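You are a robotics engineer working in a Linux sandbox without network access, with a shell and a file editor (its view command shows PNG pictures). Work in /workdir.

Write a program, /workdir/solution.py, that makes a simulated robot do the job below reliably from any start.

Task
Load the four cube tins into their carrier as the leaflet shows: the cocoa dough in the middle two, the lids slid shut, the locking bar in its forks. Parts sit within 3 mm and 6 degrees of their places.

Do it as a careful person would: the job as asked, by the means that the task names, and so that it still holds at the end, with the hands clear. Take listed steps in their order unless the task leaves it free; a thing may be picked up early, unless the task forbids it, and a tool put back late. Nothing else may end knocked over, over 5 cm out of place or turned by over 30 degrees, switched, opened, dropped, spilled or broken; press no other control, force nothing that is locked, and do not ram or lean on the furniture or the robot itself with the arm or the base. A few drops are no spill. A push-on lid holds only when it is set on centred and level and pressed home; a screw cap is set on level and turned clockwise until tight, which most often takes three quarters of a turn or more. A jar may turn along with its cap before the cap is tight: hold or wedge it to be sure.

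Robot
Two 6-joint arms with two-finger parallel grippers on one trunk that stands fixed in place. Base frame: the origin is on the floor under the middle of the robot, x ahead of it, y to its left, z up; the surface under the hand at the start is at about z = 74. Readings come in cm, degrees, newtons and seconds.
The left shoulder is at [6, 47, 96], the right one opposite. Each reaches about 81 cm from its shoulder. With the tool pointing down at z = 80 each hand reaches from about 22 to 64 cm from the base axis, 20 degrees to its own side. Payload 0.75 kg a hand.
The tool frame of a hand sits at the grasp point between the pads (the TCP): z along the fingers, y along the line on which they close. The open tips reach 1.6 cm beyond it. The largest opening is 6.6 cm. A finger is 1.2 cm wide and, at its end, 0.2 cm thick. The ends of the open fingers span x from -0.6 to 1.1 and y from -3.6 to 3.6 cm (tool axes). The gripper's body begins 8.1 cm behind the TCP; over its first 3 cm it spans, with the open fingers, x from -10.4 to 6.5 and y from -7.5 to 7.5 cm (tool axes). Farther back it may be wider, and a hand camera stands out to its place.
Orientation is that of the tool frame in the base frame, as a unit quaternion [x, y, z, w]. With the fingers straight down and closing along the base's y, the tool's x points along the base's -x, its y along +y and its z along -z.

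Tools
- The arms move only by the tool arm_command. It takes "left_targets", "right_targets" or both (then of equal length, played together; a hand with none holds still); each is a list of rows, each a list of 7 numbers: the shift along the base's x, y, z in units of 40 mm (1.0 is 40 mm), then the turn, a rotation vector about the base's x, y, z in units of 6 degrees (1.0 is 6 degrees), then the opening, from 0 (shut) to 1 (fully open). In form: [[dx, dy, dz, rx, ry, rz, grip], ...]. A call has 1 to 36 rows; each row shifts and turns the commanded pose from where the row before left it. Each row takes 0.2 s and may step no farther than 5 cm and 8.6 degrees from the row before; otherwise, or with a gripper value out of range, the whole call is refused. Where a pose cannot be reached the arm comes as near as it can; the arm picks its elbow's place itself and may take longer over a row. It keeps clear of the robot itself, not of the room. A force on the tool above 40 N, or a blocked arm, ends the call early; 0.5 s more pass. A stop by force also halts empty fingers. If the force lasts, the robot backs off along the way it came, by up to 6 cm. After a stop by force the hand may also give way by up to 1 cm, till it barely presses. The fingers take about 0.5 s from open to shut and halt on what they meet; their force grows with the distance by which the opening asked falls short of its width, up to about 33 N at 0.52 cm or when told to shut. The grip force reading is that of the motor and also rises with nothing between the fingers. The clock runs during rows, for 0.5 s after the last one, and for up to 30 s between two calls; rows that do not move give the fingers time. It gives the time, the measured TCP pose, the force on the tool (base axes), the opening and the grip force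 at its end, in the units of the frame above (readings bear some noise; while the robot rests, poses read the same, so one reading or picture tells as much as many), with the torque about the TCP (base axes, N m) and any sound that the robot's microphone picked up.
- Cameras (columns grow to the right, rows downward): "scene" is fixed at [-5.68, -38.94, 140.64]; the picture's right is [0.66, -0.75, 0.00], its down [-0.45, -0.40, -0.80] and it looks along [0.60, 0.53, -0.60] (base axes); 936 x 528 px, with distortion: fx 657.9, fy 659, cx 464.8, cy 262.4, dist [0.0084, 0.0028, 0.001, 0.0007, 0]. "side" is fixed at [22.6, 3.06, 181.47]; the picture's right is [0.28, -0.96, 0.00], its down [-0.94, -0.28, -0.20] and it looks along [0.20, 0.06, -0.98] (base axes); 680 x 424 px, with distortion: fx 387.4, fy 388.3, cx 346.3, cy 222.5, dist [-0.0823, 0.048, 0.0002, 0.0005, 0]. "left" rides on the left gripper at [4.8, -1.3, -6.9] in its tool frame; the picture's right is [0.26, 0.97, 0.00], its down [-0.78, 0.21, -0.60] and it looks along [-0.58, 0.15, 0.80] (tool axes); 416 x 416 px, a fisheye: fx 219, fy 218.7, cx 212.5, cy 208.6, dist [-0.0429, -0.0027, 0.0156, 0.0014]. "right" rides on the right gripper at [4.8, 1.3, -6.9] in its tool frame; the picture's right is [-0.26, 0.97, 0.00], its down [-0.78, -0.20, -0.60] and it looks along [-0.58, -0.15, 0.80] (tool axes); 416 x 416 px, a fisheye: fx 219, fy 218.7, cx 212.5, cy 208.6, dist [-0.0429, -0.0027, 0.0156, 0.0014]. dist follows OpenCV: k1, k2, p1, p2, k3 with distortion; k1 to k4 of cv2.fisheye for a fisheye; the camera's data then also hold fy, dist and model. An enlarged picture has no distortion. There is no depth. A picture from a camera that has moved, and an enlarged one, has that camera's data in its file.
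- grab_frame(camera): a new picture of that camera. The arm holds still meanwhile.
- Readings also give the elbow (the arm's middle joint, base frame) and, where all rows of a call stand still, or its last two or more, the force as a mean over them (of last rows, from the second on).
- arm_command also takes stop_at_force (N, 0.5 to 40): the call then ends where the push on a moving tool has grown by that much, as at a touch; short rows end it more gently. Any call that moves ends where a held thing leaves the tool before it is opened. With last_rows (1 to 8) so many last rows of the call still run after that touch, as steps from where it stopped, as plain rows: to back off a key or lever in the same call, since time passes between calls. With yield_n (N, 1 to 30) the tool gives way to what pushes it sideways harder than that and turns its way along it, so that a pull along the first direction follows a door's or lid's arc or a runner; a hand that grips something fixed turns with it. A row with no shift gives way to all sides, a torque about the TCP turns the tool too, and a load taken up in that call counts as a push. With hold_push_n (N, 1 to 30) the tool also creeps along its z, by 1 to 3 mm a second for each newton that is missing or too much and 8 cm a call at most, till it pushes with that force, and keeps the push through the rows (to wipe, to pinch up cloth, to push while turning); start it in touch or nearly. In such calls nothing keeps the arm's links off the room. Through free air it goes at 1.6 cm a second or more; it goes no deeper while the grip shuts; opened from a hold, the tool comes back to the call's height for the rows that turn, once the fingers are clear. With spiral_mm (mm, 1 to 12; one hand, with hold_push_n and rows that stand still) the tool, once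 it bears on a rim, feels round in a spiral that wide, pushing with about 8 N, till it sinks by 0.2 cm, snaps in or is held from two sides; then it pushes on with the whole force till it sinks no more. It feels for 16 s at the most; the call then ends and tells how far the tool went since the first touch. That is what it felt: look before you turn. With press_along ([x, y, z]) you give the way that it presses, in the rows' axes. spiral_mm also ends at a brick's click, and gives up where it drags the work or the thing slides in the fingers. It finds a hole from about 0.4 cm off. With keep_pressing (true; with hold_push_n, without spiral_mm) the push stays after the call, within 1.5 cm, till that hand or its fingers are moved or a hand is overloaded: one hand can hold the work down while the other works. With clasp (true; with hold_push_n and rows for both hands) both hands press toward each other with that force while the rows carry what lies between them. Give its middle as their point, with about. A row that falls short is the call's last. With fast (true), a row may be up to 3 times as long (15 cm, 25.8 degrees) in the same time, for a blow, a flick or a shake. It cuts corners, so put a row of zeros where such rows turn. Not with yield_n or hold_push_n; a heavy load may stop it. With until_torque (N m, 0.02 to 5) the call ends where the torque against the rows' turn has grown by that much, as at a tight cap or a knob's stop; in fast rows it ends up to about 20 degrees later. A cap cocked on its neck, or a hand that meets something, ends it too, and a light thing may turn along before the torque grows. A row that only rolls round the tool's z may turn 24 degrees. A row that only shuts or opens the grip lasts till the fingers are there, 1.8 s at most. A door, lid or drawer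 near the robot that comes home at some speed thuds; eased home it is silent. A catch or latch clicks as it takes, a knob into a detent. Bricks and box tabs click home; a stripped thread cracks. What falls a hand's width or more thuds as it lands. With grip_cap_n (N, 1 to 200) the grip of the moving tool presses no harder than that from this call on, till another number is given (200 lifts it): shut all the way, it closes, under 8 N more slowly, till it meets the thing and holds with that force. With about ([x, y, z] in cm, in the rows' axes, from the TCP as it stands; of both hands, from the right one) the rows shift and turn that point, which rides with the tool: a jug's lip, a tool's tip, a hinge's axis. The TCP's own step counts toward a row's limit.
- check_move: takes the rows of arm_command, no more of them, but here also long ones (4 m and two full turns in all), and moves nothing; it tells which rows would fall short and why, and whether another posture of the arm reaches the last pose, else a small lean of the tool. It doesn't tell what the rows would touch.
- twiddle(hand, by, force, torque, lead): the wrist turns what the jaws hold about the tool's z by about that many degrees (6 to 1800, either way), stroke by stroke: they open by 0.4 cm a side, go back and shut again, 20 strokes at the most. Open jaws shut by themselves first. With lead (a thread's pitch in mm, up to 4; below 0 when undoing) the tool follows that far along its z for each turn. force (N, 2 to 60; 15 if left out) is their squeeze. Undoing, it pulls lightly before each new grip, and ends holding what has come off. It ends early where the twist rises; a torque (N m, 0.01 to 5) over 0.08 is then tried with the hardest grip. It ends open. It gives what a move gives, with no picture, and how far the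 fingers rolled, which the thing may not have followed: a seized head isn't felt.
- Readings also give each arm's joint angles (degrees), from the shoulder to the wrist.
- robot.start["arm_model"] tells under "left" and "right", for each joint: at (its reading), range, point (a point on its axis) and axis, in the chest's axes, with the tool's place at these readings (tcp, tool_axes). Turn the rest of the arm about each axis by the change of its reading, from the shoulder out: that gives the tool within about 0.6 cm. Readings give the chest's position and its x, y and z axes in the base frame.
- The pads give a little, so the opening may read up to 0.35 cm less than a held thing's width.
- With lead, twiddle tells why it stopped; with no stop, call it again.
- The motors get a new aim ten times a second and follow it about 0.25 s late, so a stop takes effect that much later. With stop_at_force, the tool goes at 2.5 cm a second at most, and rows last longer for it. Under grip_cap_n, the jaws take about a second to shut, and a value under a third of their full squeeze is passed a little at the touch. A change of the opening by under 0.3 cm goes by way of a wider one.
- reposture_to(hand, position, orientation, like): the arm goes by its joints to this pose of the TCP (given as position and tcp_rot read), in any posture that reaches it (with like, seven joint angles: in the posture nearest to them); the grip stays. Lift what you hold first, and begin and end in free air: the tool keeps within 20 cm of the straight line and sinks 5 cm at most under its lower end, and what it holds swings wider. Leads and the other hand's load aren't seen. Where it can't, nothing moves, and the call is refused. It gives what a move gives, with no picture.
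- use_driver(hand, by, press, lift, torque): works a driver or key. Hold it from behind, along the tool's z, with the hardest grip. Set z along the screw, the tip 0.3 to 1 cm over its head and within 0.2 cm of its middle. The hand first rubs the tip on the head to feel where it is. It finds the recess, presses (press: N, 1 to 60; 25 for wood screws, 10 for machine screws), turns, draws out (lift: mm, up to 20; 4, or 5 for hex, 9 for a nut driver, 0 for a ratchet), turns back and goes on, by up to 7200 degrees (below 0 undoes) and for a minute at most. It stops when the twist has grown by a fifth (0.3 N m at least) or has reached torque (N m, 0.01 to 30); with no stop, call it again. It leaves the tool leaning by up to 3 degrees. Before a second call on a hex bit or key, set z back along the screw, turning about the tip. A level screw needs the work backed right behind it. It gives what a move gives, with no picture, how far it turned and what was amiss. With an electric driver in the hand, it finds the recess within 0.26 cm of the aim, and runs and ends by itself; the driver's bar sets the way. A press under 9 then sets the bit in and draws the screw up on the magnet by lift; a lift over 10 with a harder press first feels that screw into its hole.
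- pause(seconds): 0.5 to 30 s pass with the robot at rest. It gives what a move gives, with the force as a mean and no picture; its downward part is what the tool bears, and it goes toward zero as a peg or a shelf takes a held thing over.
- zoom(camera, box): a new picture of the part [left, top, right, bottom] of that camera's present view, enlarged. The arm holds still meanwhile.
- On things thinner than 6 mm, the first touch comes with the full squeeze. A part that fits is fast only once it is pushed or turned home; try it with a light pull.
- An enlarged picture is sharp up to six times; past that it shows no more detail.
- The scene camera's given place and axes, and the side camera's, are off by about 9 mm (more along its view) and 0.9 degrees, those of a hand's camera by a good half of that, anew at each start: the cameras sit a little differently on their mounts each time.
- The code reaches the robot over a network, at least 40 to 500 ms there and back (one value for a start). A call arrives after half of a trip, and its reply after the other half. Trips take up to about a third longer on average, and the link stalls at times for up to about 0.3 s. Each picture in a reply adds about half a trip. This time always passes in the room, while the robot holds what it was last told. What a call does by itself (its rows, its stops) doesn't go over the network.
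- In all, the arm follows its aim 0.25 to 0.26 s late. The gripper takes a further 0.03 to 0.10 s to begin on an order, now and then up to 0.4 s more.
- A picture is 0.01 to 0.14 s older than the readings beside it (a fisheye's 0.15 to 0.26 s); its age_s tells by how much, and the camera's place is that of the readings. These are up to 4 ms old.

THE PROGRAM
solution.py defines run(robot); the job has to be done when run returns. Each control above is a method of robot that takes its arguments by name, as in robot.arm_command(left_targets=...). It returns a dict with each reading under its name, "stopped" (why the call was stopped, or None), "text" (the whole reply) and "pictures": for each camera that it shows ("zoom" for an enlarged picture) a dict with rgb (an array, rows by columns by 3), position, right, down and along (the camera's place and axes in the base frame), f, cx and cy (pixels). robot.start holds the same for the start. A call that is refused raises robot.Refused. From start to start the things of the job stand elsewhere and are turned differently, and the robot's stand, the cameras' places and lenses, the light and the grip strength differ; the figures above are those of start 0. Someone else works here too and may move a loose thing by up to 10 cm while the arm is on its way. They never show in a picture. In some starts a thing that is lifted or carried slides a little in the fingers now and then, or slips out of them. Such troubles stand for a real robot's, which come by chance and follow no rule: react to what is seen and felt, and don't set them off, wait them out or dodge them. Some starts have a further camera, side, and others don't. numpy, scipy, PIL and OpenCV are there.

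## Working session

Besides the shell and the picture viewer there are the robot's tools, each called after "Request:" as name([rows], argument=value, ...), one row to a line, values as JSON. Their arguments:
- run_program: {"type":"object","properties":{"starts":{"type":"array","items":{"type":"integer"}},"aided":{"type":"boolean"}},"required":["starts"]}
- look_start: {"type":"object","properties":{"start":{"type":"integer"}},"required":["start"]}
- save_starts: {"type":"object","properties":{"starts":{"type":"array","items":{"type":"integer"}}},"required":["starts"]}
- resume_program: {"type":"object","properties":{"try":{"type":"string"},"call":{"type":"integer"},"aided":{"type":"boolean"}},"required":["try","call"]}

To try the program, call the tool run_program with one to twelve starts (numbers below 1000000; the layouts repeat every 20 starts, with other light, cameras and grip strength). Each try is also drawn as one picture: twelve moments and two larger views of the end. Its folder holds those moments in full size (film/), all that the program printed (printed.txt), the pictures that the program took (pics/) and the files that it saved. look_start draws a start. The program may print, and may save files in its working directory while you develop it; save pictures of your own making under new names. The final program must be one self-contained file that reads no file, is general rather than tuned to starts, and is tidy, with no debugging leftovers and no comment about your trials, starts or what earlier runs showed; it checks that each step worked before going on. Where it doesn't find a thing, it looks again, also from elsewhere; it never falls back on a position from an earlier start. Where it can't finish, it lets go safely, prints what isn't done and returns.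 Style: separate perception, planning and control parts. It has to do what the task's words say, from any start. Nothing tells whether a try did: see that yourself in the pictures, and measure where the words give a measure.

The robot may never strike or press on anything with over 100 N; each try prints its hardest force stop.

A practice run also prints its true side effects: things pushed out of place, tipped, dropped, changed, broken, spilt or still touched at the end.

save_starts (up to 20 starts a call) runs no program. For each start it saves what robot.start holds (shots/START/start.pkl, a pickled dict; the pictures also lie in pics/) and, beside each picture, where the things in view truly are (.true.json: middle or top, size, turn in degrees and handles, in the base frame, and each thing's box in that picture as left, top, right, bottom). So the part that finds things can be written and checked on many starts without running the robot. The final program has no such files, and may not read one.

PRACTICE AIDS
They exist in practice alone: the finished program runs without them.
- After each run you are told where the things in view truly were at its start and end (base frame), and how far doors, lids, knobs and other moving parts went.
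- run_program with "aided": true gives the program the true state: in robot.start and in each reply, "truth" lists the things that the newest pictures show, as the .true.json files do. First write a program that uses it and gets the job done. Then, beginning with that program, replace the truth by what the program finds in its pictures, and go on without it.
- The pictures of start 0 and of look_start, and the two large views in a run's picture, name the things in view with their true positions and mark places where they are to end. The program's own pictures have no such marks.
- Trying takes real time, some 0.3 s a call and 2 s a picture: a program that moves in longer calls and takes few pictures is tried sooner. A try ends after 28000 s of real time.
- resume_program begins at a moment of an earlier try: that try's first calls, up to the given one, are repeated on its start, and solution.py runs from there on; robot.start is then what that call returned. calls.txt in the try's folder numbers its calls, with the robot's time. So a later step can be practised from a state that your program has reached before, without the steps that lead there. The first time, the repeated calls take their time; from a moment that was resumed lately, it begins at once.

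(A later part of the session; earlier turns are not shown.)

```bash
cd /workdir && ls && wc -l src/* && cat src/a_geom.py src/b1_shape.py
```

```text
__pycache__
build.sh
dev.py
exp7.py
hook.py
lg
lib.py
mont.py
old
pics
runs
shapefit.py
shots
solution.py
src
start0
survey.pkl
t10.py
t11.py
t12.py
t13.py
t14.py
t15.py
t16.py
t17.py
t18.py
  218 src/a_geom.py
  214 src/b1_shape.py
  115 src/b2_parts.py
  148 src/b3_sight.py
  115 src/b4_survey.py
  169 src/c_plan.py
  109 src/d1_arm.py
   84 src/d2_hand.py
  120 src/e_job.py
 1292 total
import copy
import itertools
from collections import namedtuple

import cv2
import numpy as np
from scipy import ndimage
from scipy.spatial import ConvexHull
from scipy.spatial.transform import Rotation


# ============================================================================
# Geometry: rigid poses (4 x 4, cm), cameras, arm kinematics
# ============================================================================

def rotvec(degrees):
    return Rotation.from_rotvec(np.asarray(degrees, float), degrees=True).as_matrix()


def rot_x(angle):
    return rotvec([angle, 0, 0])


def rot_y(angle):
    return rotvec([0, angle, 0])


def rot_z(angle):
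    return rotvec([0, 0, angle])


def turn_of(rotation):
    """Rotation vector (degrees) of a rotation or a pose."""
    return Rotation.from_matrix(rotation[:3, :3]).as_rotvec(degrees=True)


def pose(position=(0, 0, 0), rotation=None):
    out = np.eye(4)
    out[:3, 3] = position
    if rotation is not None:
        out[:3, :3] = rotation[:3, :3]
    return out


def inverse(frame):
    return pose(-frame[:3, :3].T @ frame[:3, 3], frame[:3, :3].T)


def apply(frame, points):
    return np.asarray(points, float) @ frame[:3, :3].T + frame[:3, 3]


def shifted(frame, shift):
    return pose(frame[:3, 3] + shift, frame)


def raised(frame, height):
    return shifted(frame, [0, 0, height])


def yaw_of(frame):
    return np.degrees(np.arctan2(frame[1, 0] - frame[0, 1], frame[0, 0] + frame[1, 1]))


def lean_of(frame):
    return np.degrees(np.arccos(np.clip(frame[2, 2], -1, 1)))


def wrap(angle, period=360.0):
    return (angle + period / 2) % period - period / 2


def apart(a, b):
    """Distance (cm) and angle (degrees) between two poses."""
    return np.linalg.norm(a[:3, 3] - b[:3, 3]), np.linalg.norm(turn_of(a[:3, :3] @ b[:3, :3].T))


def difference(a, b):
    """The shift and the turn about its own origin that take pose b to pose a."""
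    return np.r_[a[:3, 3] - b[:3, 3], turn_of(a[:3, :3] @ b[:3, :3].T)]


def offset(frame, change):
    return pose(frame[:3, 3] + change[:3], rotvec(change[3:]) @ frame[:3, :3])


def blend(a, b, share):
    return offset(a, share * difference(b, a))


def unit(vectors):
    vectors = np.asarray(vectors, float)
    return vectors / np.maximum(np.linalg.norm(vectors, axis=-1, keepdims=True), 1e-12)


def tool_rotation(heading, tilt):
    """Fingers leaning by tilt from straight down toward heading, closing on a level line."""
    return rot_z(heading) @ rot_y(-tilt) @ np.diag([-1.0, 1.0, -1.0])


def angle_about(axis, a, b):
    """The turn about the axis that brings vector a nearest to vector b."""
    return np.degrees(np.arctan2(axis @ np.cross(a, b), a @ b - (a @ axis) * (b @ axis)))


class Kinematics:
    """The six turning joints of one arm, from the robot's own arm model. The last three meet in the wrist."""

    def __init__(self, model, chest):
        self.live = [i for i, axis in enumerate(model["axis"]) if np.linalg.norm(axis) > 0.5]
        self.at = np.array(model["at"], float)[self.live]
        self.limits = np.array(model["range"], float)[self.live]
        self.points = apply(chest, np.array(model["point"], float)[self.live])
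        self.axes = unit(np.array(model["axis"], float)[self.live] @ chest[:3, :3].T)
        self.home = chest @ pose(model["tcp"], Rotation.from_matrix(np.array(model["tool_axes"], float).T).as_matrix())
        self.shoulder, elbow, self.wrist = self.points[[1, 2, 4]]
        self.upper_arm, self.forearm = elbow - self.shoulder, self.wrist - elbow
        self.lengths = np.linalg.norm([self.upper_arm, self.forearm], axis=1)
        self.wrist_in_tool = apply(inverse(self.home), self.wrist)

    def forward(self, joints):
        frame = np.eye(4)
        for turn, point in zip(rotvec(self.axes * (joints - self.at)[:, None]), self.points):
            frame = frame @ pose(point - turn @ point, turn)
        return frame @ self.home

    def solve(self, goal, near=(0,) * 6):
        """The joints for a tool pose; of the wrist's two postures, the one whose roll is nearer to the given one."""
        axes, (upper, lower) = self.axes, self.lengths
        stretch = apply(goal, self.wrist_in_tool) - self.shoulder
        bend = np.degrees(np.arccos(np.clip((stretch @ stretch - upper ** 2 - lower ** 2) / (2 * upper * lower), -1, 1)))
        turns = np.zeros(6)
        turns[0] = angle_about(axes[0], self.wrist - self.shoulder, stretch)
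        turns[2] = bend - angle_about(axes[2], self.upper_arm, self.forearm)
        swing, _, elbow = rotvec(axes[:3] * turns[:3, None])
        turns[1] = angle_about(axes[1], self.upper_arm + elbow @ self.forearm, swing.T @ stretch)
        rest = (swing @ rotvec(axes[1] * turns[1]) @ elbow).T @ goal[:3, :3] @ self.home[:3, :3].T
        roll = self.at[3] + angle_about(axes[3], axes[5], rest @ axes[5])
        turns[3] = near[3] + wrap(roll - near[3], 180) - self.at[3]
        for joint, other in ((4, 5), (5, 4)):
            rest = rotvec(axes[joint - 1] * turns[joint - 1]).T @ rest
            turns[joint] = wrap(self.at[joint] + angle_about(axes[joint], axes[other], rest @ axes[other])) - self.at[joint]
        return self.at + turns

    def spare_reach(self, goal):
        """How much farther (cm) the wrist could get from the shoulder."""
        return self.lengths.sum() - np.linalg.norm(apply(goal, self.wrist_in_tool) - self.shoulder)

    def at_ease(self, joints):
        """Whether the joints are well within their ranges."""
        margins = [5, 2, 5, 40, 5, 12]
        return ((joints > self.limits[:, 0] + margins) & (joints < self.limits[:, 1] - margins)).all()

    def follow(self, frames, joints):
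        """The joints all along a chain of tool poses."""
        return np.array(list(itertools.accumulate(frames, lambda near, frame: self.solve(frame, near), initial=joints))[1:])


class View:
    """One picture with its lens; frame is the camera's pose as the robot reports it."""

    def __init__(self, picture):
        self.rgb = np.asarray(picture["rgb"])
        self.height, self.width = self.rgb.shape[:2]
        axes = np.array([picture["right"], picture["down"], picture["along"]], float).T
        self.frame = pose(picture["position"], Rotation.from_matrix(axes).as_matrix())
        self.focal = np.array([picture["f"], picture.get("fy", picture["f"])], float)
        self.centre = np.array([picture["cx"], picture["cy"]], float)
        self.dist = None if picture.get("dist") is None else np.array(picture["dist"], float)
        self.fisheye = picture.get("model") == "fisheye"
        self.tones = np.log(cv2.GaussianBlur(self.rgb.astype(np.float32), (0, 0), 0.7) + 60)
        yellow = np.log(cv2.GaussianBlur(self.rgb.astype(np.float32), (0, 0), 1.0) + 6) @ np.float32([-1.4, 2.4, -1])
        self.yellow = yellow - np.median(yellow[(self.rgb.max(2) > 60) & (np.abs(yellow) < 0.3)])

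    def shows(self, pixels, border=4):
        inside = ((pixels > border) & (pixels < [self.width - border - 1, self.height - border - 1])).all(-1)
        return inside & (np.linalg.norm((pixels - self.centre) / self.focal, axis=-1) < 1.03) if self.fisheye else inside

    @staticmethod
    def sample(image, pixels):
        return cv2.remap(image, pixels.astype(np.float32), None, cv2.INTER_LINEAR, borderMode=cv2.BORDER_REPLICATE)

    def _bend(self, theta):
        return theta * np.polyval(np.r_[self.dist[::-1], 1.0], theta ** 2)

    def _distort(self, xy):
        k1, k2, p1, p2, k3 = self.dist
        x, y = xy[..., 0], xy[..., 1]
        r2 = np.minimum(x * x + y * y, 2.0)
        gain = 1 + r2 * (k1 + r2 * (k2 + r2 * k3))
        return np.stack([x * gain + 2 * p1 * x * y + p2 * (r2 + 2 * x * x),
                         y * gain + 2 * p2 * x * y + p1 * (r2 + 2 * y * y)], -1)

    def project(self, points):
        """Pixels of points given in the camera's frame."""
        points = np.asarray(points, float)
        if self.fisheye:
            radius = np.maximum(np.hypot(points[..., :1], points[..., 1:2]), 1e-9)
            xy = points[..., :2] / radius * self._bend(np.minimum(np.arctan2(radius, points[..., 2:]), 1.5))
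        else:
            xy = points[..., :2] / np.maximum(points[..., 2:], 0.05)
            if self.dist is not None:
                xy = self._distort(xy)
        return xy * self.focal + self.centre

    def rays(self, pixels):
        """Unit rays of pixels, in the camera's frame."""
        seen = (np.asarray(pixels, float) - self.centre) / self.focal
        if self.fisheye:
            bent = np.maximum(np.linalg.norm(seen, axis=-1, keepdims=True), 1e-9)
            grid = np.linspace(0, 1.5, 600)
            theta = np.interp(bent, self._bend(grid), grid)
            return np.concatenate([seen / bent * np.sin(theta), np.cos(theta)], -1)
        xy = seen
        if self.dist is not None:
            for _ in range(8):
                xy = xy + seen - self._distort(xy)
        return unit(np.concatenate([xy, np.ones_like(xy[..., :1])], -1))


# ============================================================================
# Perception: shapes made of convex solids, and their fit to a picture's edges
# ============================================================================

def box(xs, ys, zs):
    return np.array(list(itertools.product(xs, ys, zs)), float)


def square_ring(profile, centre=(0, 0)):
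    """Four mitred walls; profile lists (half width, height) round the wall's section."""
    wall = np.array([[half, side * half, z] for half, z in profile for side in (-1, 1)])
    return [wall @ rot_z(90 * k).T + [*centre, 0] for k in range(4)]


def mirrored(*solids):
    return [np.asarray(solid, float) * [1, side, 1] for solid in solids for side in (1, -1)]


class Shape:
    """A union of convex solids, with its edges cut into short pieces; worth weighs the pieces by their places."""

    def __init__(self, solids, piece=0.8, worth=lambda middles: np.ones(len(middles))):
        hulls = [ConvexHull(solid) for solid in solids]
        planes = [np.unique(hull.equations.round(6), axis=0) for hull in hulls]
        self.planes = np.vstack(planes)
        self.starts = np.cumsum([0] + [len(p) for p in planes[:-1]])
        self.solids, self.corners = solids, np.vstack(solids)
        self.bounds = np.array([(np.min(solid, 0), np.max(solid, 0)) for solid in solids])
        pieces = [p for hull in hulls for p in self._pieces(hull, piece)]
        middles, halves, faces = (np.array(column) for column in zip(*pieces))
        around = np.radians(np.arange(5, 360, 10))[None, :, None]
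        ring = np.cos(around) * faces[:, None, 0] + np.sin(around) * np.cross(unit(halves), faces[:, 0])[:, None]
        buried = (self.distance(middles[:, None] + 0.01 * ring) < 0).mean(1)
        smooth = (faces[:, 0] * faces[:, 1]).sum(1) > 0.93
        real = np.where(smooth, buried < 0.55, (np.abs(buried - 0.5) > 0.05) & (buried < 0.9))
        real &= np.isin(np.arange(len(real)), np.unique(middles.round(2), axis=0, return_index=True)[1])
        real &= worth(middles) > 0
        self.middles, self.halves, self.faces, self.smooth = middles[real], halves[real], faces[real], smooth[real]
        self.worth = worth(self.middles)

    @staticmethod
    def _pieces(hull, piece):
        for i, neighbours in enumerate(hull.neighbors):
            for k, j in enumerate(neighbours):
                normals = hull.equations[[i, j], :3]
                a, b = hull.points[np.delete(hull.simplices[i], k)]
                length = np.linalg.norm(b - a)
                if j < i or normals[0] @ normals[1] > 0.9999 or length < 0.35:
                    continue
                count = max(1, round(length / piece))
                for share in (np.arange(count) + 0.5) / count:
                    yield a + share * (b - a), (b - a) / count / 2, normals

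    def distance(self, points):
        """Rough signed distance of points from the shape."""
        heights = points @ self.planes[:, :3].T + self.planes[:, 3]
        return np.maximum.reduceat(heights, self.starts, axis=-1).min(-1)

    def hides(self, points, eye, margin=-0.004):
        """Which points the shape hides from the eye."""
        near = points @ self.planes[:, :3].T + self.planes[:, 3] - margin
        far = self.planes[:, :3] @ eye + self.planes[:, 3] - margin
        crossing = near / np.where(np.abs(near - far) < 1e-9, 1e-9, near - far)
        enter = np.where(near > 0, np.where(far > 0, 2.0, crossing), 0.0)
        leave = np.where((near <= 0) & (far > 0), crossing, 1.0)
        return (np.maximum.reduceat(enter, self.starts, axis=1) < np.minimum.reduceat(leave, self.starts, axis=1)).any(1)

    def visible(self, eye):
        """Which edge pieces show from the eye, and which are outlines."""
        facing = np.einsum("nkd,nd->nk", self.faces, eye - self.middles) > 0
        outline = facing[:, 0] != facing[:, 1]
        return np.where(self.smooth, outline, facing.any(1)) & ~self.hides(self.middles, eye), outline


def screened(points, screens):
    """Which points of the camera's frame lie behind any of the posed shapes."""
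    hidden = np.zeros(len(points), bool)
    for shape, frame in screens:
        back = inverse(frame)
        hidden |= shape.hides(apply(back, points), back[:3, 3], margin=0.02)
    return hidden


class Edges:
    """The picture's edges near the edge pieces of a shape, as posed in the camera's frame."""

    PEAKS = 6

    def __init__(self, view, shape, in_camera, reach, screens=()):
        self.view = view
        shown, outline = shape.visible(inverse(in_camera)[:3, 3])
        points = apply(in_camera, shape.middles)
        shown[shown] = ~screened(points[shown], screens)
        centres = view.project(points)
        halves = view.project(apply(in_camera, shape.middles + shape.halves)) - centres
        shown &= view.shows(centres) & (points[:, 2] > 1) & (np.linalg.norm(halves, axis=1) > 0.8)
        self.index = np.flatnonzero(shown)
        self.points, self.outline = shape.middles[shown], outline[shown]
        self.centres, halves = centres[shown], halves[shown]
        self.normals = unit(halves[:, ::-1] * [1, -1])
        self.weights = np.minimum(np.linalg.norm(halves, axis=1) / 4, 1) * np.where(self.outline, 1.0, 0.6) * shape.worth[shown]
        self.offsets = np.zeros((len(self.points), self.PEAKS))
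        self.strengths = np.zeros_like(self.offsets)
        if len(self.points):
            self._find_peaks(halves, int(np.ceil(reach)) + 2)

    def _find_peaks(self, halves, reach):
        across = np.arange(-reach, reach + 1.0)
        along = np.linspace(-0.8, 0.8, 7)
        spots = (self.centres[:, None, None] + across[None, :, None, None] * self.normals[:, None, None]
                 + along[None, None, :, None] * halves[:, None, None])
        strips = self.view.sample(self.view.tones, spots.reshape(len(spots), -1, 2)).reshape(*spots.shape[:3], 3)
        slopes = (strips[:, 2:] - strips[:, :-2]) / 2
        response = np.linalg.norm(slopes.mean(2), axis=-1)
        low, middle, high = response[:, :-2], response[:, 1:-1], response[:, 2:]
        peaks = np.where((middle >= low) & (middle > high), middle, 0)
        places = across[2:-2] + np.clip(0.5 * (low - high) / np.minimum(low - 2 * middle + high, -1e-9), -0.5, 0.5)
        nearby = ndimage.maximum_filter1d(middle, 7, axis=1)
        peaks = peaks ** 2 / (peaks ** 2 + EDGE_CONTRAST ** 2) * peaks / (nearby + 1e-9)
        best = np.argsort(-peaks * np.exp(-(places / reach) ** 2), axis=1)[:, :self.PEAKS]
        self.offsets = np.take_along_axis(places, best, 1)
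        self.strengths = np.take_along_axis(peaks, best, 1)

    def slide(self, in_camera, points=None):
        """How far (pixels) each piece has moved across itself at another pose."""
        pixels = self.view.project(apply(in_camera, self.points if points is None else points))
        return ((pixels - self.centres) * self.normals).sum(1)

    def match(self, slide, blur):
        """For each piece: its miss (pixels), the trust in it, and its support."""
        misses = self.offsets - slide[:, None]
        likely = self.strengths * np.exp(-0.5 * (misses / blur) ** 2)
        total = likely.sum(1)
        return (likely * misses).sum(1) / (total + 1e-9), self.weights * total / (total + 0.15), likely.max(1)

    def support(self, in_camera, blur):
        return (self.match(self.slide(in_camera), blur)[2] * self.weights).sum() / (self.weights.sum() + 2)


EDGE_CONTRAST = 0.035


def nudge(values):
    return pose(values[:3], rotvec(values[3:]))


def fit(shape, looks, spread, reach, start=None, finest=1.0):
    """Adjust some values till the shape lies on the edges of one or more pictures.

    Each look is (view, place, screens): place turns the values into the shape's pose in that camera's frame, and
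    screens may hide it. spread is the expected size of each value, reach the first search width (pixels).
    Gives the values and the share of the edges that the pictures bear out.
    """
    spread = np.asarray(spread, float)
    values = np.zeros(len(spread)) if start is None else np.array(start, float)
    steps = 0.01 * np.eye(len(values))
    blur = max(reach / 2, finest)
    while True:
        found = [(Edges(view, shape, place(values), 2.5 * blur, screens), place) for view, place, screens in looks]
        if min(len(edges.points) for edges, _ in found) < 6:
            return values, 0.0
        slopes = [np.stack([edges.slide(place(values + step)) / 0.01 for step in steps], 1) for edges, place in found]
        change = np.zeros(len(values))
        for _ in range(6):
            stiffness, pull = np.diag(2 / spread ** 2), -2 * (values + change) / spread ** 2
            for (edges, _), slope in zip(found, slopes):
                miss, trust, _ = edges.match(slope @ change, blur)
                weighted = slope.T * trust / blur ** 2
                stiffness, pull = stiffness + weighted @ slope, pull + weighted @ miss
            change += np.linalg.solve(stiffness, pull)
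        values = values + change
        if blur <= finest:
            return values, float(np.mean([edges.support(place(values), 1.2 * finest) for edges, place in found]))
        blur = max(blur * 0.6, finest)


def search(shape, looks, spread, draws=1500, rivals=4):
    """Like fit, but from anywhere within the spread: the best of many drawn values are refined."""
    spread = np.asarray(spread, float)
    rest = np.zeros(len(spread))
    found = []
    for view, place, screens in looks:
        edges = Edges(view, shape, place(rest), 3, screens)
        if len(edges.points) < 6:
            return rest, 0.0
        slopes = np.stack([edges.slide(place(step)) / 0.01 for step in 0.01 * np.diag(spread)], 1)
        reach = int(np.clip(2.2 * np.median(np.linalg.norm(slopes, axis=1)), 6, 45))
        found.append((Edges(view, shape, place(rest), reach, screens), slopes, reach))
    chance = np.random.default_rng(0)
    best = rest[None]
    for width in (1.0, 0.4, 0.15):
        drawn = best[np.arange(draws) % len(best)] + width * chance.normal(size=(draws, len(rest)))
        score = -0.004 * (drawn ** 2).sum(1)
        for edges, slopes, reach in found:
            misses = edges.offsets[:, None] - np.arange(-2 * reach, 2 * reach + 1)[None, :, None]
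            table = (edges.strengths[:, None] * np.exp(-0.5 * (misses / max(1.5, width * reach / 8)) ** 2)).max(2)
            slides = np.clip(np.rint(slopes @ drawn.T).astype(int) + 2 * reach, 0, 4 * reach)
            score += edges.weights @ np.take_along_axis(table, slides, 1) / edges.weights.sum() / len(found)
        ranked = drawn[np.argsort(-score)[:300]]
        best = ranked[distinct(ranked @ found[0][1].T, 2.5, 30)]
    starts = [rest, *(best[:rivals] * spread)]
    return max((fit(shape, looks, spread, 5, start) for start in starts),
               key=lambda result: result[1] - 0.003 * ((result[0] / spread) ** 2).sum())


def distinct(rows, gap, most):
    """Indices of the first rows that differ from one another by more than the gap."""
    kept = [0]
    for i, row in enumerate(rows):
        if len(kept) < most and ((rows[kept] - row) ** 2).mean(1).min() > gap ** 2:
            kept.append(i)
    return kept
```

```bash
cd /workdir && cat src/b2_parts.py src/b3_sight.py
```

```text
# ----------------------------------------------------------------------------
# The parts. Each frame has its origin under the part's middle, z up, and x the
# way that the lids slide.
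# ----------------------------------------------------------------------------

TABLE_Z = 74.0
FULL_WIDTH = 6.6
TIP = np.array([0.44, 0, 1.6])
TRAY_FLOOR = 0.4
CARRIER_FLOOR = 0.3
POCKET_TOP = 1.8
POCKETS = [pose([0.5, 7.6 * k, CARRIER_FLOOR]) for k in (-1.5, -0.5, 0.5, 1.5)]
FORK_TOP = 6.4
BAR_SEAT = pose([-3.13, 0, 4.3])
BAR_HALF = 16.8
BAR_HEIGHT = 1.7
TIN_HEIGHT = 5.4
TIN_FLOOR = 0.12
RIM_HALF = 2.95
ROLL_RADIUS = 1.8
ROLL_HEIGHT = 3.9
LID_HALF = 3.17
LID_SKIRT = 0.62
LID_TOP = 0.82
TAB_HALF = 1.4
TAB_X = 0.13 - LID_HALF
TAB_TOP = 2.72
LID_SHUT = pose([0, 0, TIN_HEIGHT - LID_SKIRT])


def carrier_solids():
    floor, seat, slot = CARRIER_FLOOR, BAR_SEAT[2, 3], BAR_SEAT[0, 3]
    solids = [box([-4.3, 4.3], [-17.2, 17.2], [0, floor])]
    for pocket in POCKETS:
        solids += square_ring([(3.03, floor), (2.98, POCKET_TOP), (2.84, 1.55), (2.82, floor)], pocket[:2, 3])
    prongs = [[[slot + side * x, y, z] for y in (15.62, 17.2)
               for x, z in ((1.17, seat), (1.17, FORK_TOP), (0.62, FORK_TOP), (0.36, 6.0), (0.36, seat))]
              for side in (1, -1)]
    return solids + mirrored(box([-4.3, -1.96], [15.62, 17.2], [floor, seat]),
                             box([-4.3, -1.96], [16.92, 17.2], [seat, FORK_TOP]), *prongs)


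def tin_solids():
    wall = [[x, side * y, z] for x, y in ((2.6, 2.6), (2.7, 2.6)) for side in (1, -1) for z in (TIN_FLOOR, TIN_HEIGHT)]
    rim = [[x, side * y, z] for x, y in ((2.6, 2.6), (2.75, 2.75), (RIM_HALF, 2.55)) for side in (1, -1)
           for z in (TIN_HEIGHT - 0.3, TIN_HEIGHT)]
    sides = [np.array(solid) @ rot_z(90 * k).T for k in range(4) for solid in (wall, rim)]
    floor = np.vstack([box([-2.7, 2.7], [-2.6, 2.6], [0.03, TIN_FLOOR]), box([-2.6, 2.6], [-2.7, 2.7], [0.03, TIN_FLOOR])])
    return sides + [floor]


def lid_solids():
    back = -LID_HALF
    plate = [[x, y, z] for y in (-3.3, 3.3) for x, z in
             ((back, LID_TOP), (LID_HALF, LID_TOP), (LID_HALF - 0.4, LID_SKIRT), (back, LID_SKIRT))]
    tab = [[x, side * y, z] for x in (back, back + 0.26) for side in (1, -1) for y, z in
           ((TAB_HALF, LID_TOP), (TAB_HALF, TAB_TOP - 0.42), (TAB_HALF - 0.42, TAB_TOP))]
    stop = box([back, back + 0.24], [-2.72, 2.72], [0, LID_SKIRT])
    return [np.array(plate), np.array(tab), stop] + mirrored(box([back, LID_HALF - 0.62], [3.06, 3.3], [0, LID_SKIRT]))


def roll_solids():
    around = np.radians(np.arange(0, 360, 18))
    return [np.array([[r * np.cos(a), r * np.sin(a), z] for a in around
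                      for r, z in ((1.62, 0.05), (ROLL_RADIUS, 0.7), (ROLL_RADIUS, 3.1), (1.62, ROLL_HEIGHT))])]


def finger_solid(side, depth):
    """A finger's wedge in the tool frame, shut, from its tip back to depth behind the grasp point."""
    tip = np.array([[-0.04, 0, 1.6], [0.92, 0, 1.6], [0.92, 0.22, 1.6], [-0.04, 0.22, 1.6]])
    root = np.array([[-1.33, 0.35, -2], [1.97, 0.39, -2], [1.65, 1.77, -2], [-1.4, 0.9, -2]])
    return np.vstack([tip, tip + (root - tip) * (depth + 1.6) / 3.6]) * [1, side, 1]


class Kind:
    """A sort of part.

    Seen from above it is told by its outline at the given level, which repeats after period degrees, and by its
    tint (1 yellower than the table, -1 redder). turns are the yaws that its outline cannot tell apart.
    """

    def __init__(self, name, shape, level, tint, period, turns=(0,), rests=(0.0,)):
        self.name, self.shape, self.level, self.tint = name, shape, level, tint
        self.period, self.turns, self.rests = period, turns, rests
        flat = (np.abs(shape.middles[:, 2] - level) < 0.01) & (np.abs(shape.halves[:, 2]) < 0.01)
        shares = np.linspace(-0.8, 0.8, 5)[:, None]
        self.outline = (shape.middles[flat, None, :2] + shares * shape.halves[flat, None, :2]).reshape(-1, 2)
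        self.bearings = np.repeat(np.arctan2(shape.halves[flat, 1], shape.halves[flat, 0]), len(shares))
        self.radius = np.linalg.norm(self.outline, axis=1).max()


CARRIER = Kind("carrier", Shape(carrier_solids(), 1.3), POCKET_TOP, 0, 180, (0, 180))
TIN = Kind("tin", Shape(tin_solids()), TIN_HEIGHT, 1, 90)
LID = Kind("lid", Shape(lid_solids()), LID_TOP, 1, 90, (0, 90, -90, 180))
PLAIN = Kind("plain roll", Shape(roll_solids(), 0.6), ROLL_HEIGHT, 1, 1, rests=(TRAY_FLOOR, 0.0))
COCOA = Kind("cocoa roll", PLAIN.shape, ROLL_HEIGHT, -1, 1, rests=(TRAY_FLOOR, 0.0))
BAR = Kind("bar", Shape([box([-0.3, 0.3], [-BAR_HALF, BAR_HALF], [0, BAR_HEIGHT])], 0.9,
                        lambda middles: np.where(np.abs(middles[:, 1]) > BAR_HALF - 0.1, 5.0, 1.0)), BAR_HEIGHT, 0, 180)
FINGERS = {side: Shape([finger_solid(side, 5.5)], 5.0) for side in (1, -1)}


class Part:
    """A part on the table, or riding on another one."""

    def __init__(self, kind, frame):
        self.kind, self.base, self.local = kind, None, frame

    @property
    def frame(self):
        return self.local if self.base is None else self.base.frame @ self.local

    def put(self, frame, base=None):
        self.base, self.local = base, frame if base is None else inverse(base.frame) @ frame


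# ----------------------------------------------------------------------------
# Finding parts in a picture
# ----------------------------------------------------------------------------

Fix = namedtuple("Fix", "kind frame error support shown")
SURE = 0.55


def camera_mount(view, reading, width):
    """The hand camera's true pose in the tool frame, from the outlines of the fingers."""
    tips = Shape([finger_solid(side, 2.0) + [0, side * width / 2, 0] for side in (1, -1)], 0.4,
                 lambda middles: middles[:, 2] > -1.2)
    tips.smooth[:] = True
    shadow = copy.copy(view)
    dark = np.clip(view.rgb.max(2, keepdims=True), 45, 70).repeat(3, 2).astype(np.float32)
    shadow.tones = np.log(cv2.GaussianBlur(dark, (0, 0), 0.7))
    spread = [0.3, 0.3, 0.5, 0.4, 0.4, 0.4]

    def place(values):
        return nudge(values) @ inverse(view.frame) @ reading

    rough = [fit(tips, [(shadow, place, ())], spread, 40, [0, 0, depth, 0, 0, 0], 2.0)[0] for depth in (-0.8, 0, 0.8)]
    values, support = max((fit(tips, [(view, place, ())], spread, 4, start) for start in rough), key=lambda r: r[1])
    return inverse(place(values)), support


class Sight:
    """A hand camera's picture, with the hand's reading, the reading's likely error, and what blocks the view."""

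    CELL = 0.15

    def __init__(self, view, mount, reading, error, blinds):
        self.view, self.mount, self.reading, self.error = view, mount, reading, error
        self.screens = [(shape, inverse(mount) @ frame) for shape, frame in blinds]

    def camera(self, error=None):
        return offset(self.reading, self.error if error is None else error) @ self.mount

    def locate(self, kind, guess, spread=(0.5, 3.0), lean=0.7, others=(), wide=True):
        """Fit a part that stands near the guess; the hand's height and lean are corrected along with it."""
        def state(values):
            return (offset(guess, np.array([values[0], values[1], 0, 0, 0, values[2]])),
                    self.error + [0, 0, values[3], values[4], values[5], 0])

        def place(values):
            frame, error = state(values)
            return inverse(self.camera(error)) @ frame

        spreads = [spread[0], spread[0], spread[1] if kind.period > 1 else 0.01, 0.3, lean, lean]
        looks = [(self.view, place, self.screens + self.nearby(others))]
        values, support = search(kind.shape, looks, spreads) if wide else fit(kind.shape, looks, spreads, 6)
        return Fix(kind, *state(values), support * self.tint_match(kind, place(values), looks[0][2]),
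                   self.share_shown(kind, place(values), looks[0][2]))

    def grasped(self, kind, hold):
        """Where a part lies in the tool frame; it is taken to have slid only if that fits clearly better."""
        def place(values):
            return inverse(self.mount) @ pose(TIP) @ nudge(values) @ pose(-TIP) @ hold

        looks = [(self.view, place, self.screens[:2])]
        values, support = fit(kind.shape, looks, [0.15, 0.1, 0.15, 0.7, 0.7, 0.7], 6)
        slid, rival = search(kind.shape, looks, [0.4, 0.15, 0.4, 2, 7, 2])
        if rival > support + 0.05:
            values, support = slid, rival
        return self.mount @ place(values), support * self.tint_match(kind, place(values), self.screens[:2])

    def share_shown(self, kind, in_camera, screens):
        points = apply(in_camera, kind.shape.middles[kind.shape.visible(inverse(in_camera)[:3, 3])[0]])
        return (self.view.shows(self.view.project(points)) & ~screened(points, screens)).mean()

    def uncovered(self, screens):
        """A mask of the picture without the outlines of the posed shapes."""
        clear = np.ones((self.view.height, self.view.width), np.float32)
        for shape, frame in screens:
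            for solid in shape.solids:
                cv2.fillConvexPoly(clear, cv2.convexHull(self.view.project(apply(frame, solid)).astype(np.int32)), 0)
        return cv2.erode(clear, np.ones((5, 5)))

    def bareness(self, points, parts):
        """For a grid of points on the table: 3 wood, 2 something else, 1 behind one of the parts, 0 not shown."""
        pixels = self.view.project(apply(inverse(self.camera()), points))
        shown = self.view.shows(pixels) & (self.view.sample(self.uncovered(self.screens), pixels) > 0.5)
        tones = self.view.sample(self.view.tones, pixels)
        shown &= (tones.max(2) > np.log(115)) & (pixels[..., 1] < 0.6 * self.view.height)
        red = tones[..., 0] - tones[..., 1]
        wood = (red > np.percentile(red[shown], 60) - 0.07) & (np.abs(self.view.sample(self.view.yellow, pixels)) < 0.12)
        behind = self.view.sample(cv2.erode(self.uncovered(self.nearby(parts)), np.ones((7, 7))), pixels) < 0.5
        return shown * np.where(behind, 1, 2 + wood)

    def nearby(self, parts):
        return [(part.kind.shape, inverse(self.camera()) @ part.frame) for part in parts]

    def tint_match(self, kind, in_camera, screens):
        """1 where the picture has the part's tint, falling to 0 where it has another."""
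        corners = kind.shape.middles
        points = apply(in_camera, 0.7 * corners + 0.3 * corners.mean(0))
        pixels = self.view.project(points)
        shown = self.view.shows(pixels) & ~screened(points, screens)
        if not kind.tint or not shown.any():
            return 1.0
        yellow = self.view.sample(self.view.yellow, pixels[None, shown])[0]
        glare = self.view.sample(self.view.rgb, pixels[None, shown])[0, :, 1] > 240
        return float(np.clip(2 * ((kind.tint * yellow > 0.09) | (glare & (kind.tint * yellow > 0))).mean(), 0, 1))

    def find(self, kind, centre, radius, yaw=0.0, swing=180.0, most=5, lean=0.7, others=()):
        """The parts of a kind that stand within the radius of a point, the surest first."""
        fixes = []
        for guess in self._spots(kind, centre, radius, yaw, min(swing, kind.period / 2), most, others):
            turns = [turn for turn in kind.turns if abs(wrap(yaw_of(guess) + turn - yaw)) <= swing + 1]
            fixes.append(max((self.locate(kind, guess @ pose(rotation=rot_z(turn)), (0.5 + lean / 3, 3.0), lean, others, lean > 1)
                              for turn in turns), key=lambda fix: fix.support))
        return sorted(fixes, key=lambda fix: -fix.support)

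    def _plan_view(self, kind, centre, cells, others):
        """The picture as from above at the level of the kind's outline: edge bearings, what shows, and tint."""
        steps = self.CELL * np.arange(-cells, cells + 1)
        grid = np.stack(np.meshgrid(steps, steps, [kind.level], indexing="ij"), -1)[:, :, 0] + centre
        pixels = self.view.project(apply(inverse(self.camera()), grid))
        taller = [part for part in others if part.frame[2, 3] + part.kind.level > centre[2] + kind.level]
        shown = self.view.shows(pixels) * self.view.sample(self.uncovered(self.screens + self.nearby(taller)), pixels)
        dx, dy = np.gradient(self.view.sample(self.view.tones, pixels), axis=(0, 1))
        power = (dx * dx + dy * dy).sum(2) + EDGE_CONTRAST ** 2
        tinted = np.clip(kind.tint * self.view.sample(self.view.yellow, pixels) / 0.08 - 1, -1, 1)
        layers = np.dstack([(dy * dy - dx * dx).sum(2) / power, -2 * (dx * dy).sum(2) / power, np.ones_like(power), tinted])
        return cv2.GaussianBlur((layers * shown[..., None]).astype(np.float32), (0, 0), 1.0)

    def _spots(self, kind, centre, radius, yaw, swing, most, others):
        """Poses at which the plan view looks like the kind's outline."""
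        reach, size = int(radius / self.CELL), int(kind.radius / self.CELL) + 2
        plan = self._plan_view(kind, centre, reach + size, others)
        count = int(np.radians(swing) * kind.radius / 0.45 + 0.9)
        yaws = yaw + swing * np.arange(-count, count + 1) / max(count, 1)
        scores = []
        for angle in yaws:
            cells = np.rint(kind.outline @ rot_z(angle)[:2, :2].T / self.CELL).astype(np.int32) + size
            doubled = 2 * (kind.bearings + np.radians(angle))
            stencil = np.zeros((2 * size + 1, 2 * size + 1, 4), np.float32)
            marks = np.stack([np.cos(doubled), np.sin(doubled), np.full(len(cells), -0.2), np.zeros(len(cells))], 1)
            np.add.at(stencil, tuple(cells.T), marks / len(cells))
            inside = cv2.fillConvexPoly(np.zeros(stencil.shape[:2], np.float32), cv2.convexHull(cells[:, ::-1].copy()), 1)
            stencil[..., 3] = 0.15 * abs(kind.tint) * inside / inside.sum()
            scores.append(cv2.matchTemplate(plan, stencil, cv2.TM_CCORR))
        score, turn = np.max(scores, 0), yaws[np.argmax(scores, 0)]
        peaks = np.argwhere((score == ndimage.maximum_filter(score, 21)) & (score > (0.25 if kind.tint else 0.05)))
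        peaks = sorted(map(tuple, peaks), key=lambda cell: -score[cell])[:most]
        return [pose(centre + self.CELL * np.array([i - reach, j - reach, 0]), rot_z(turn[i, j])) for i, j in peaks]
```

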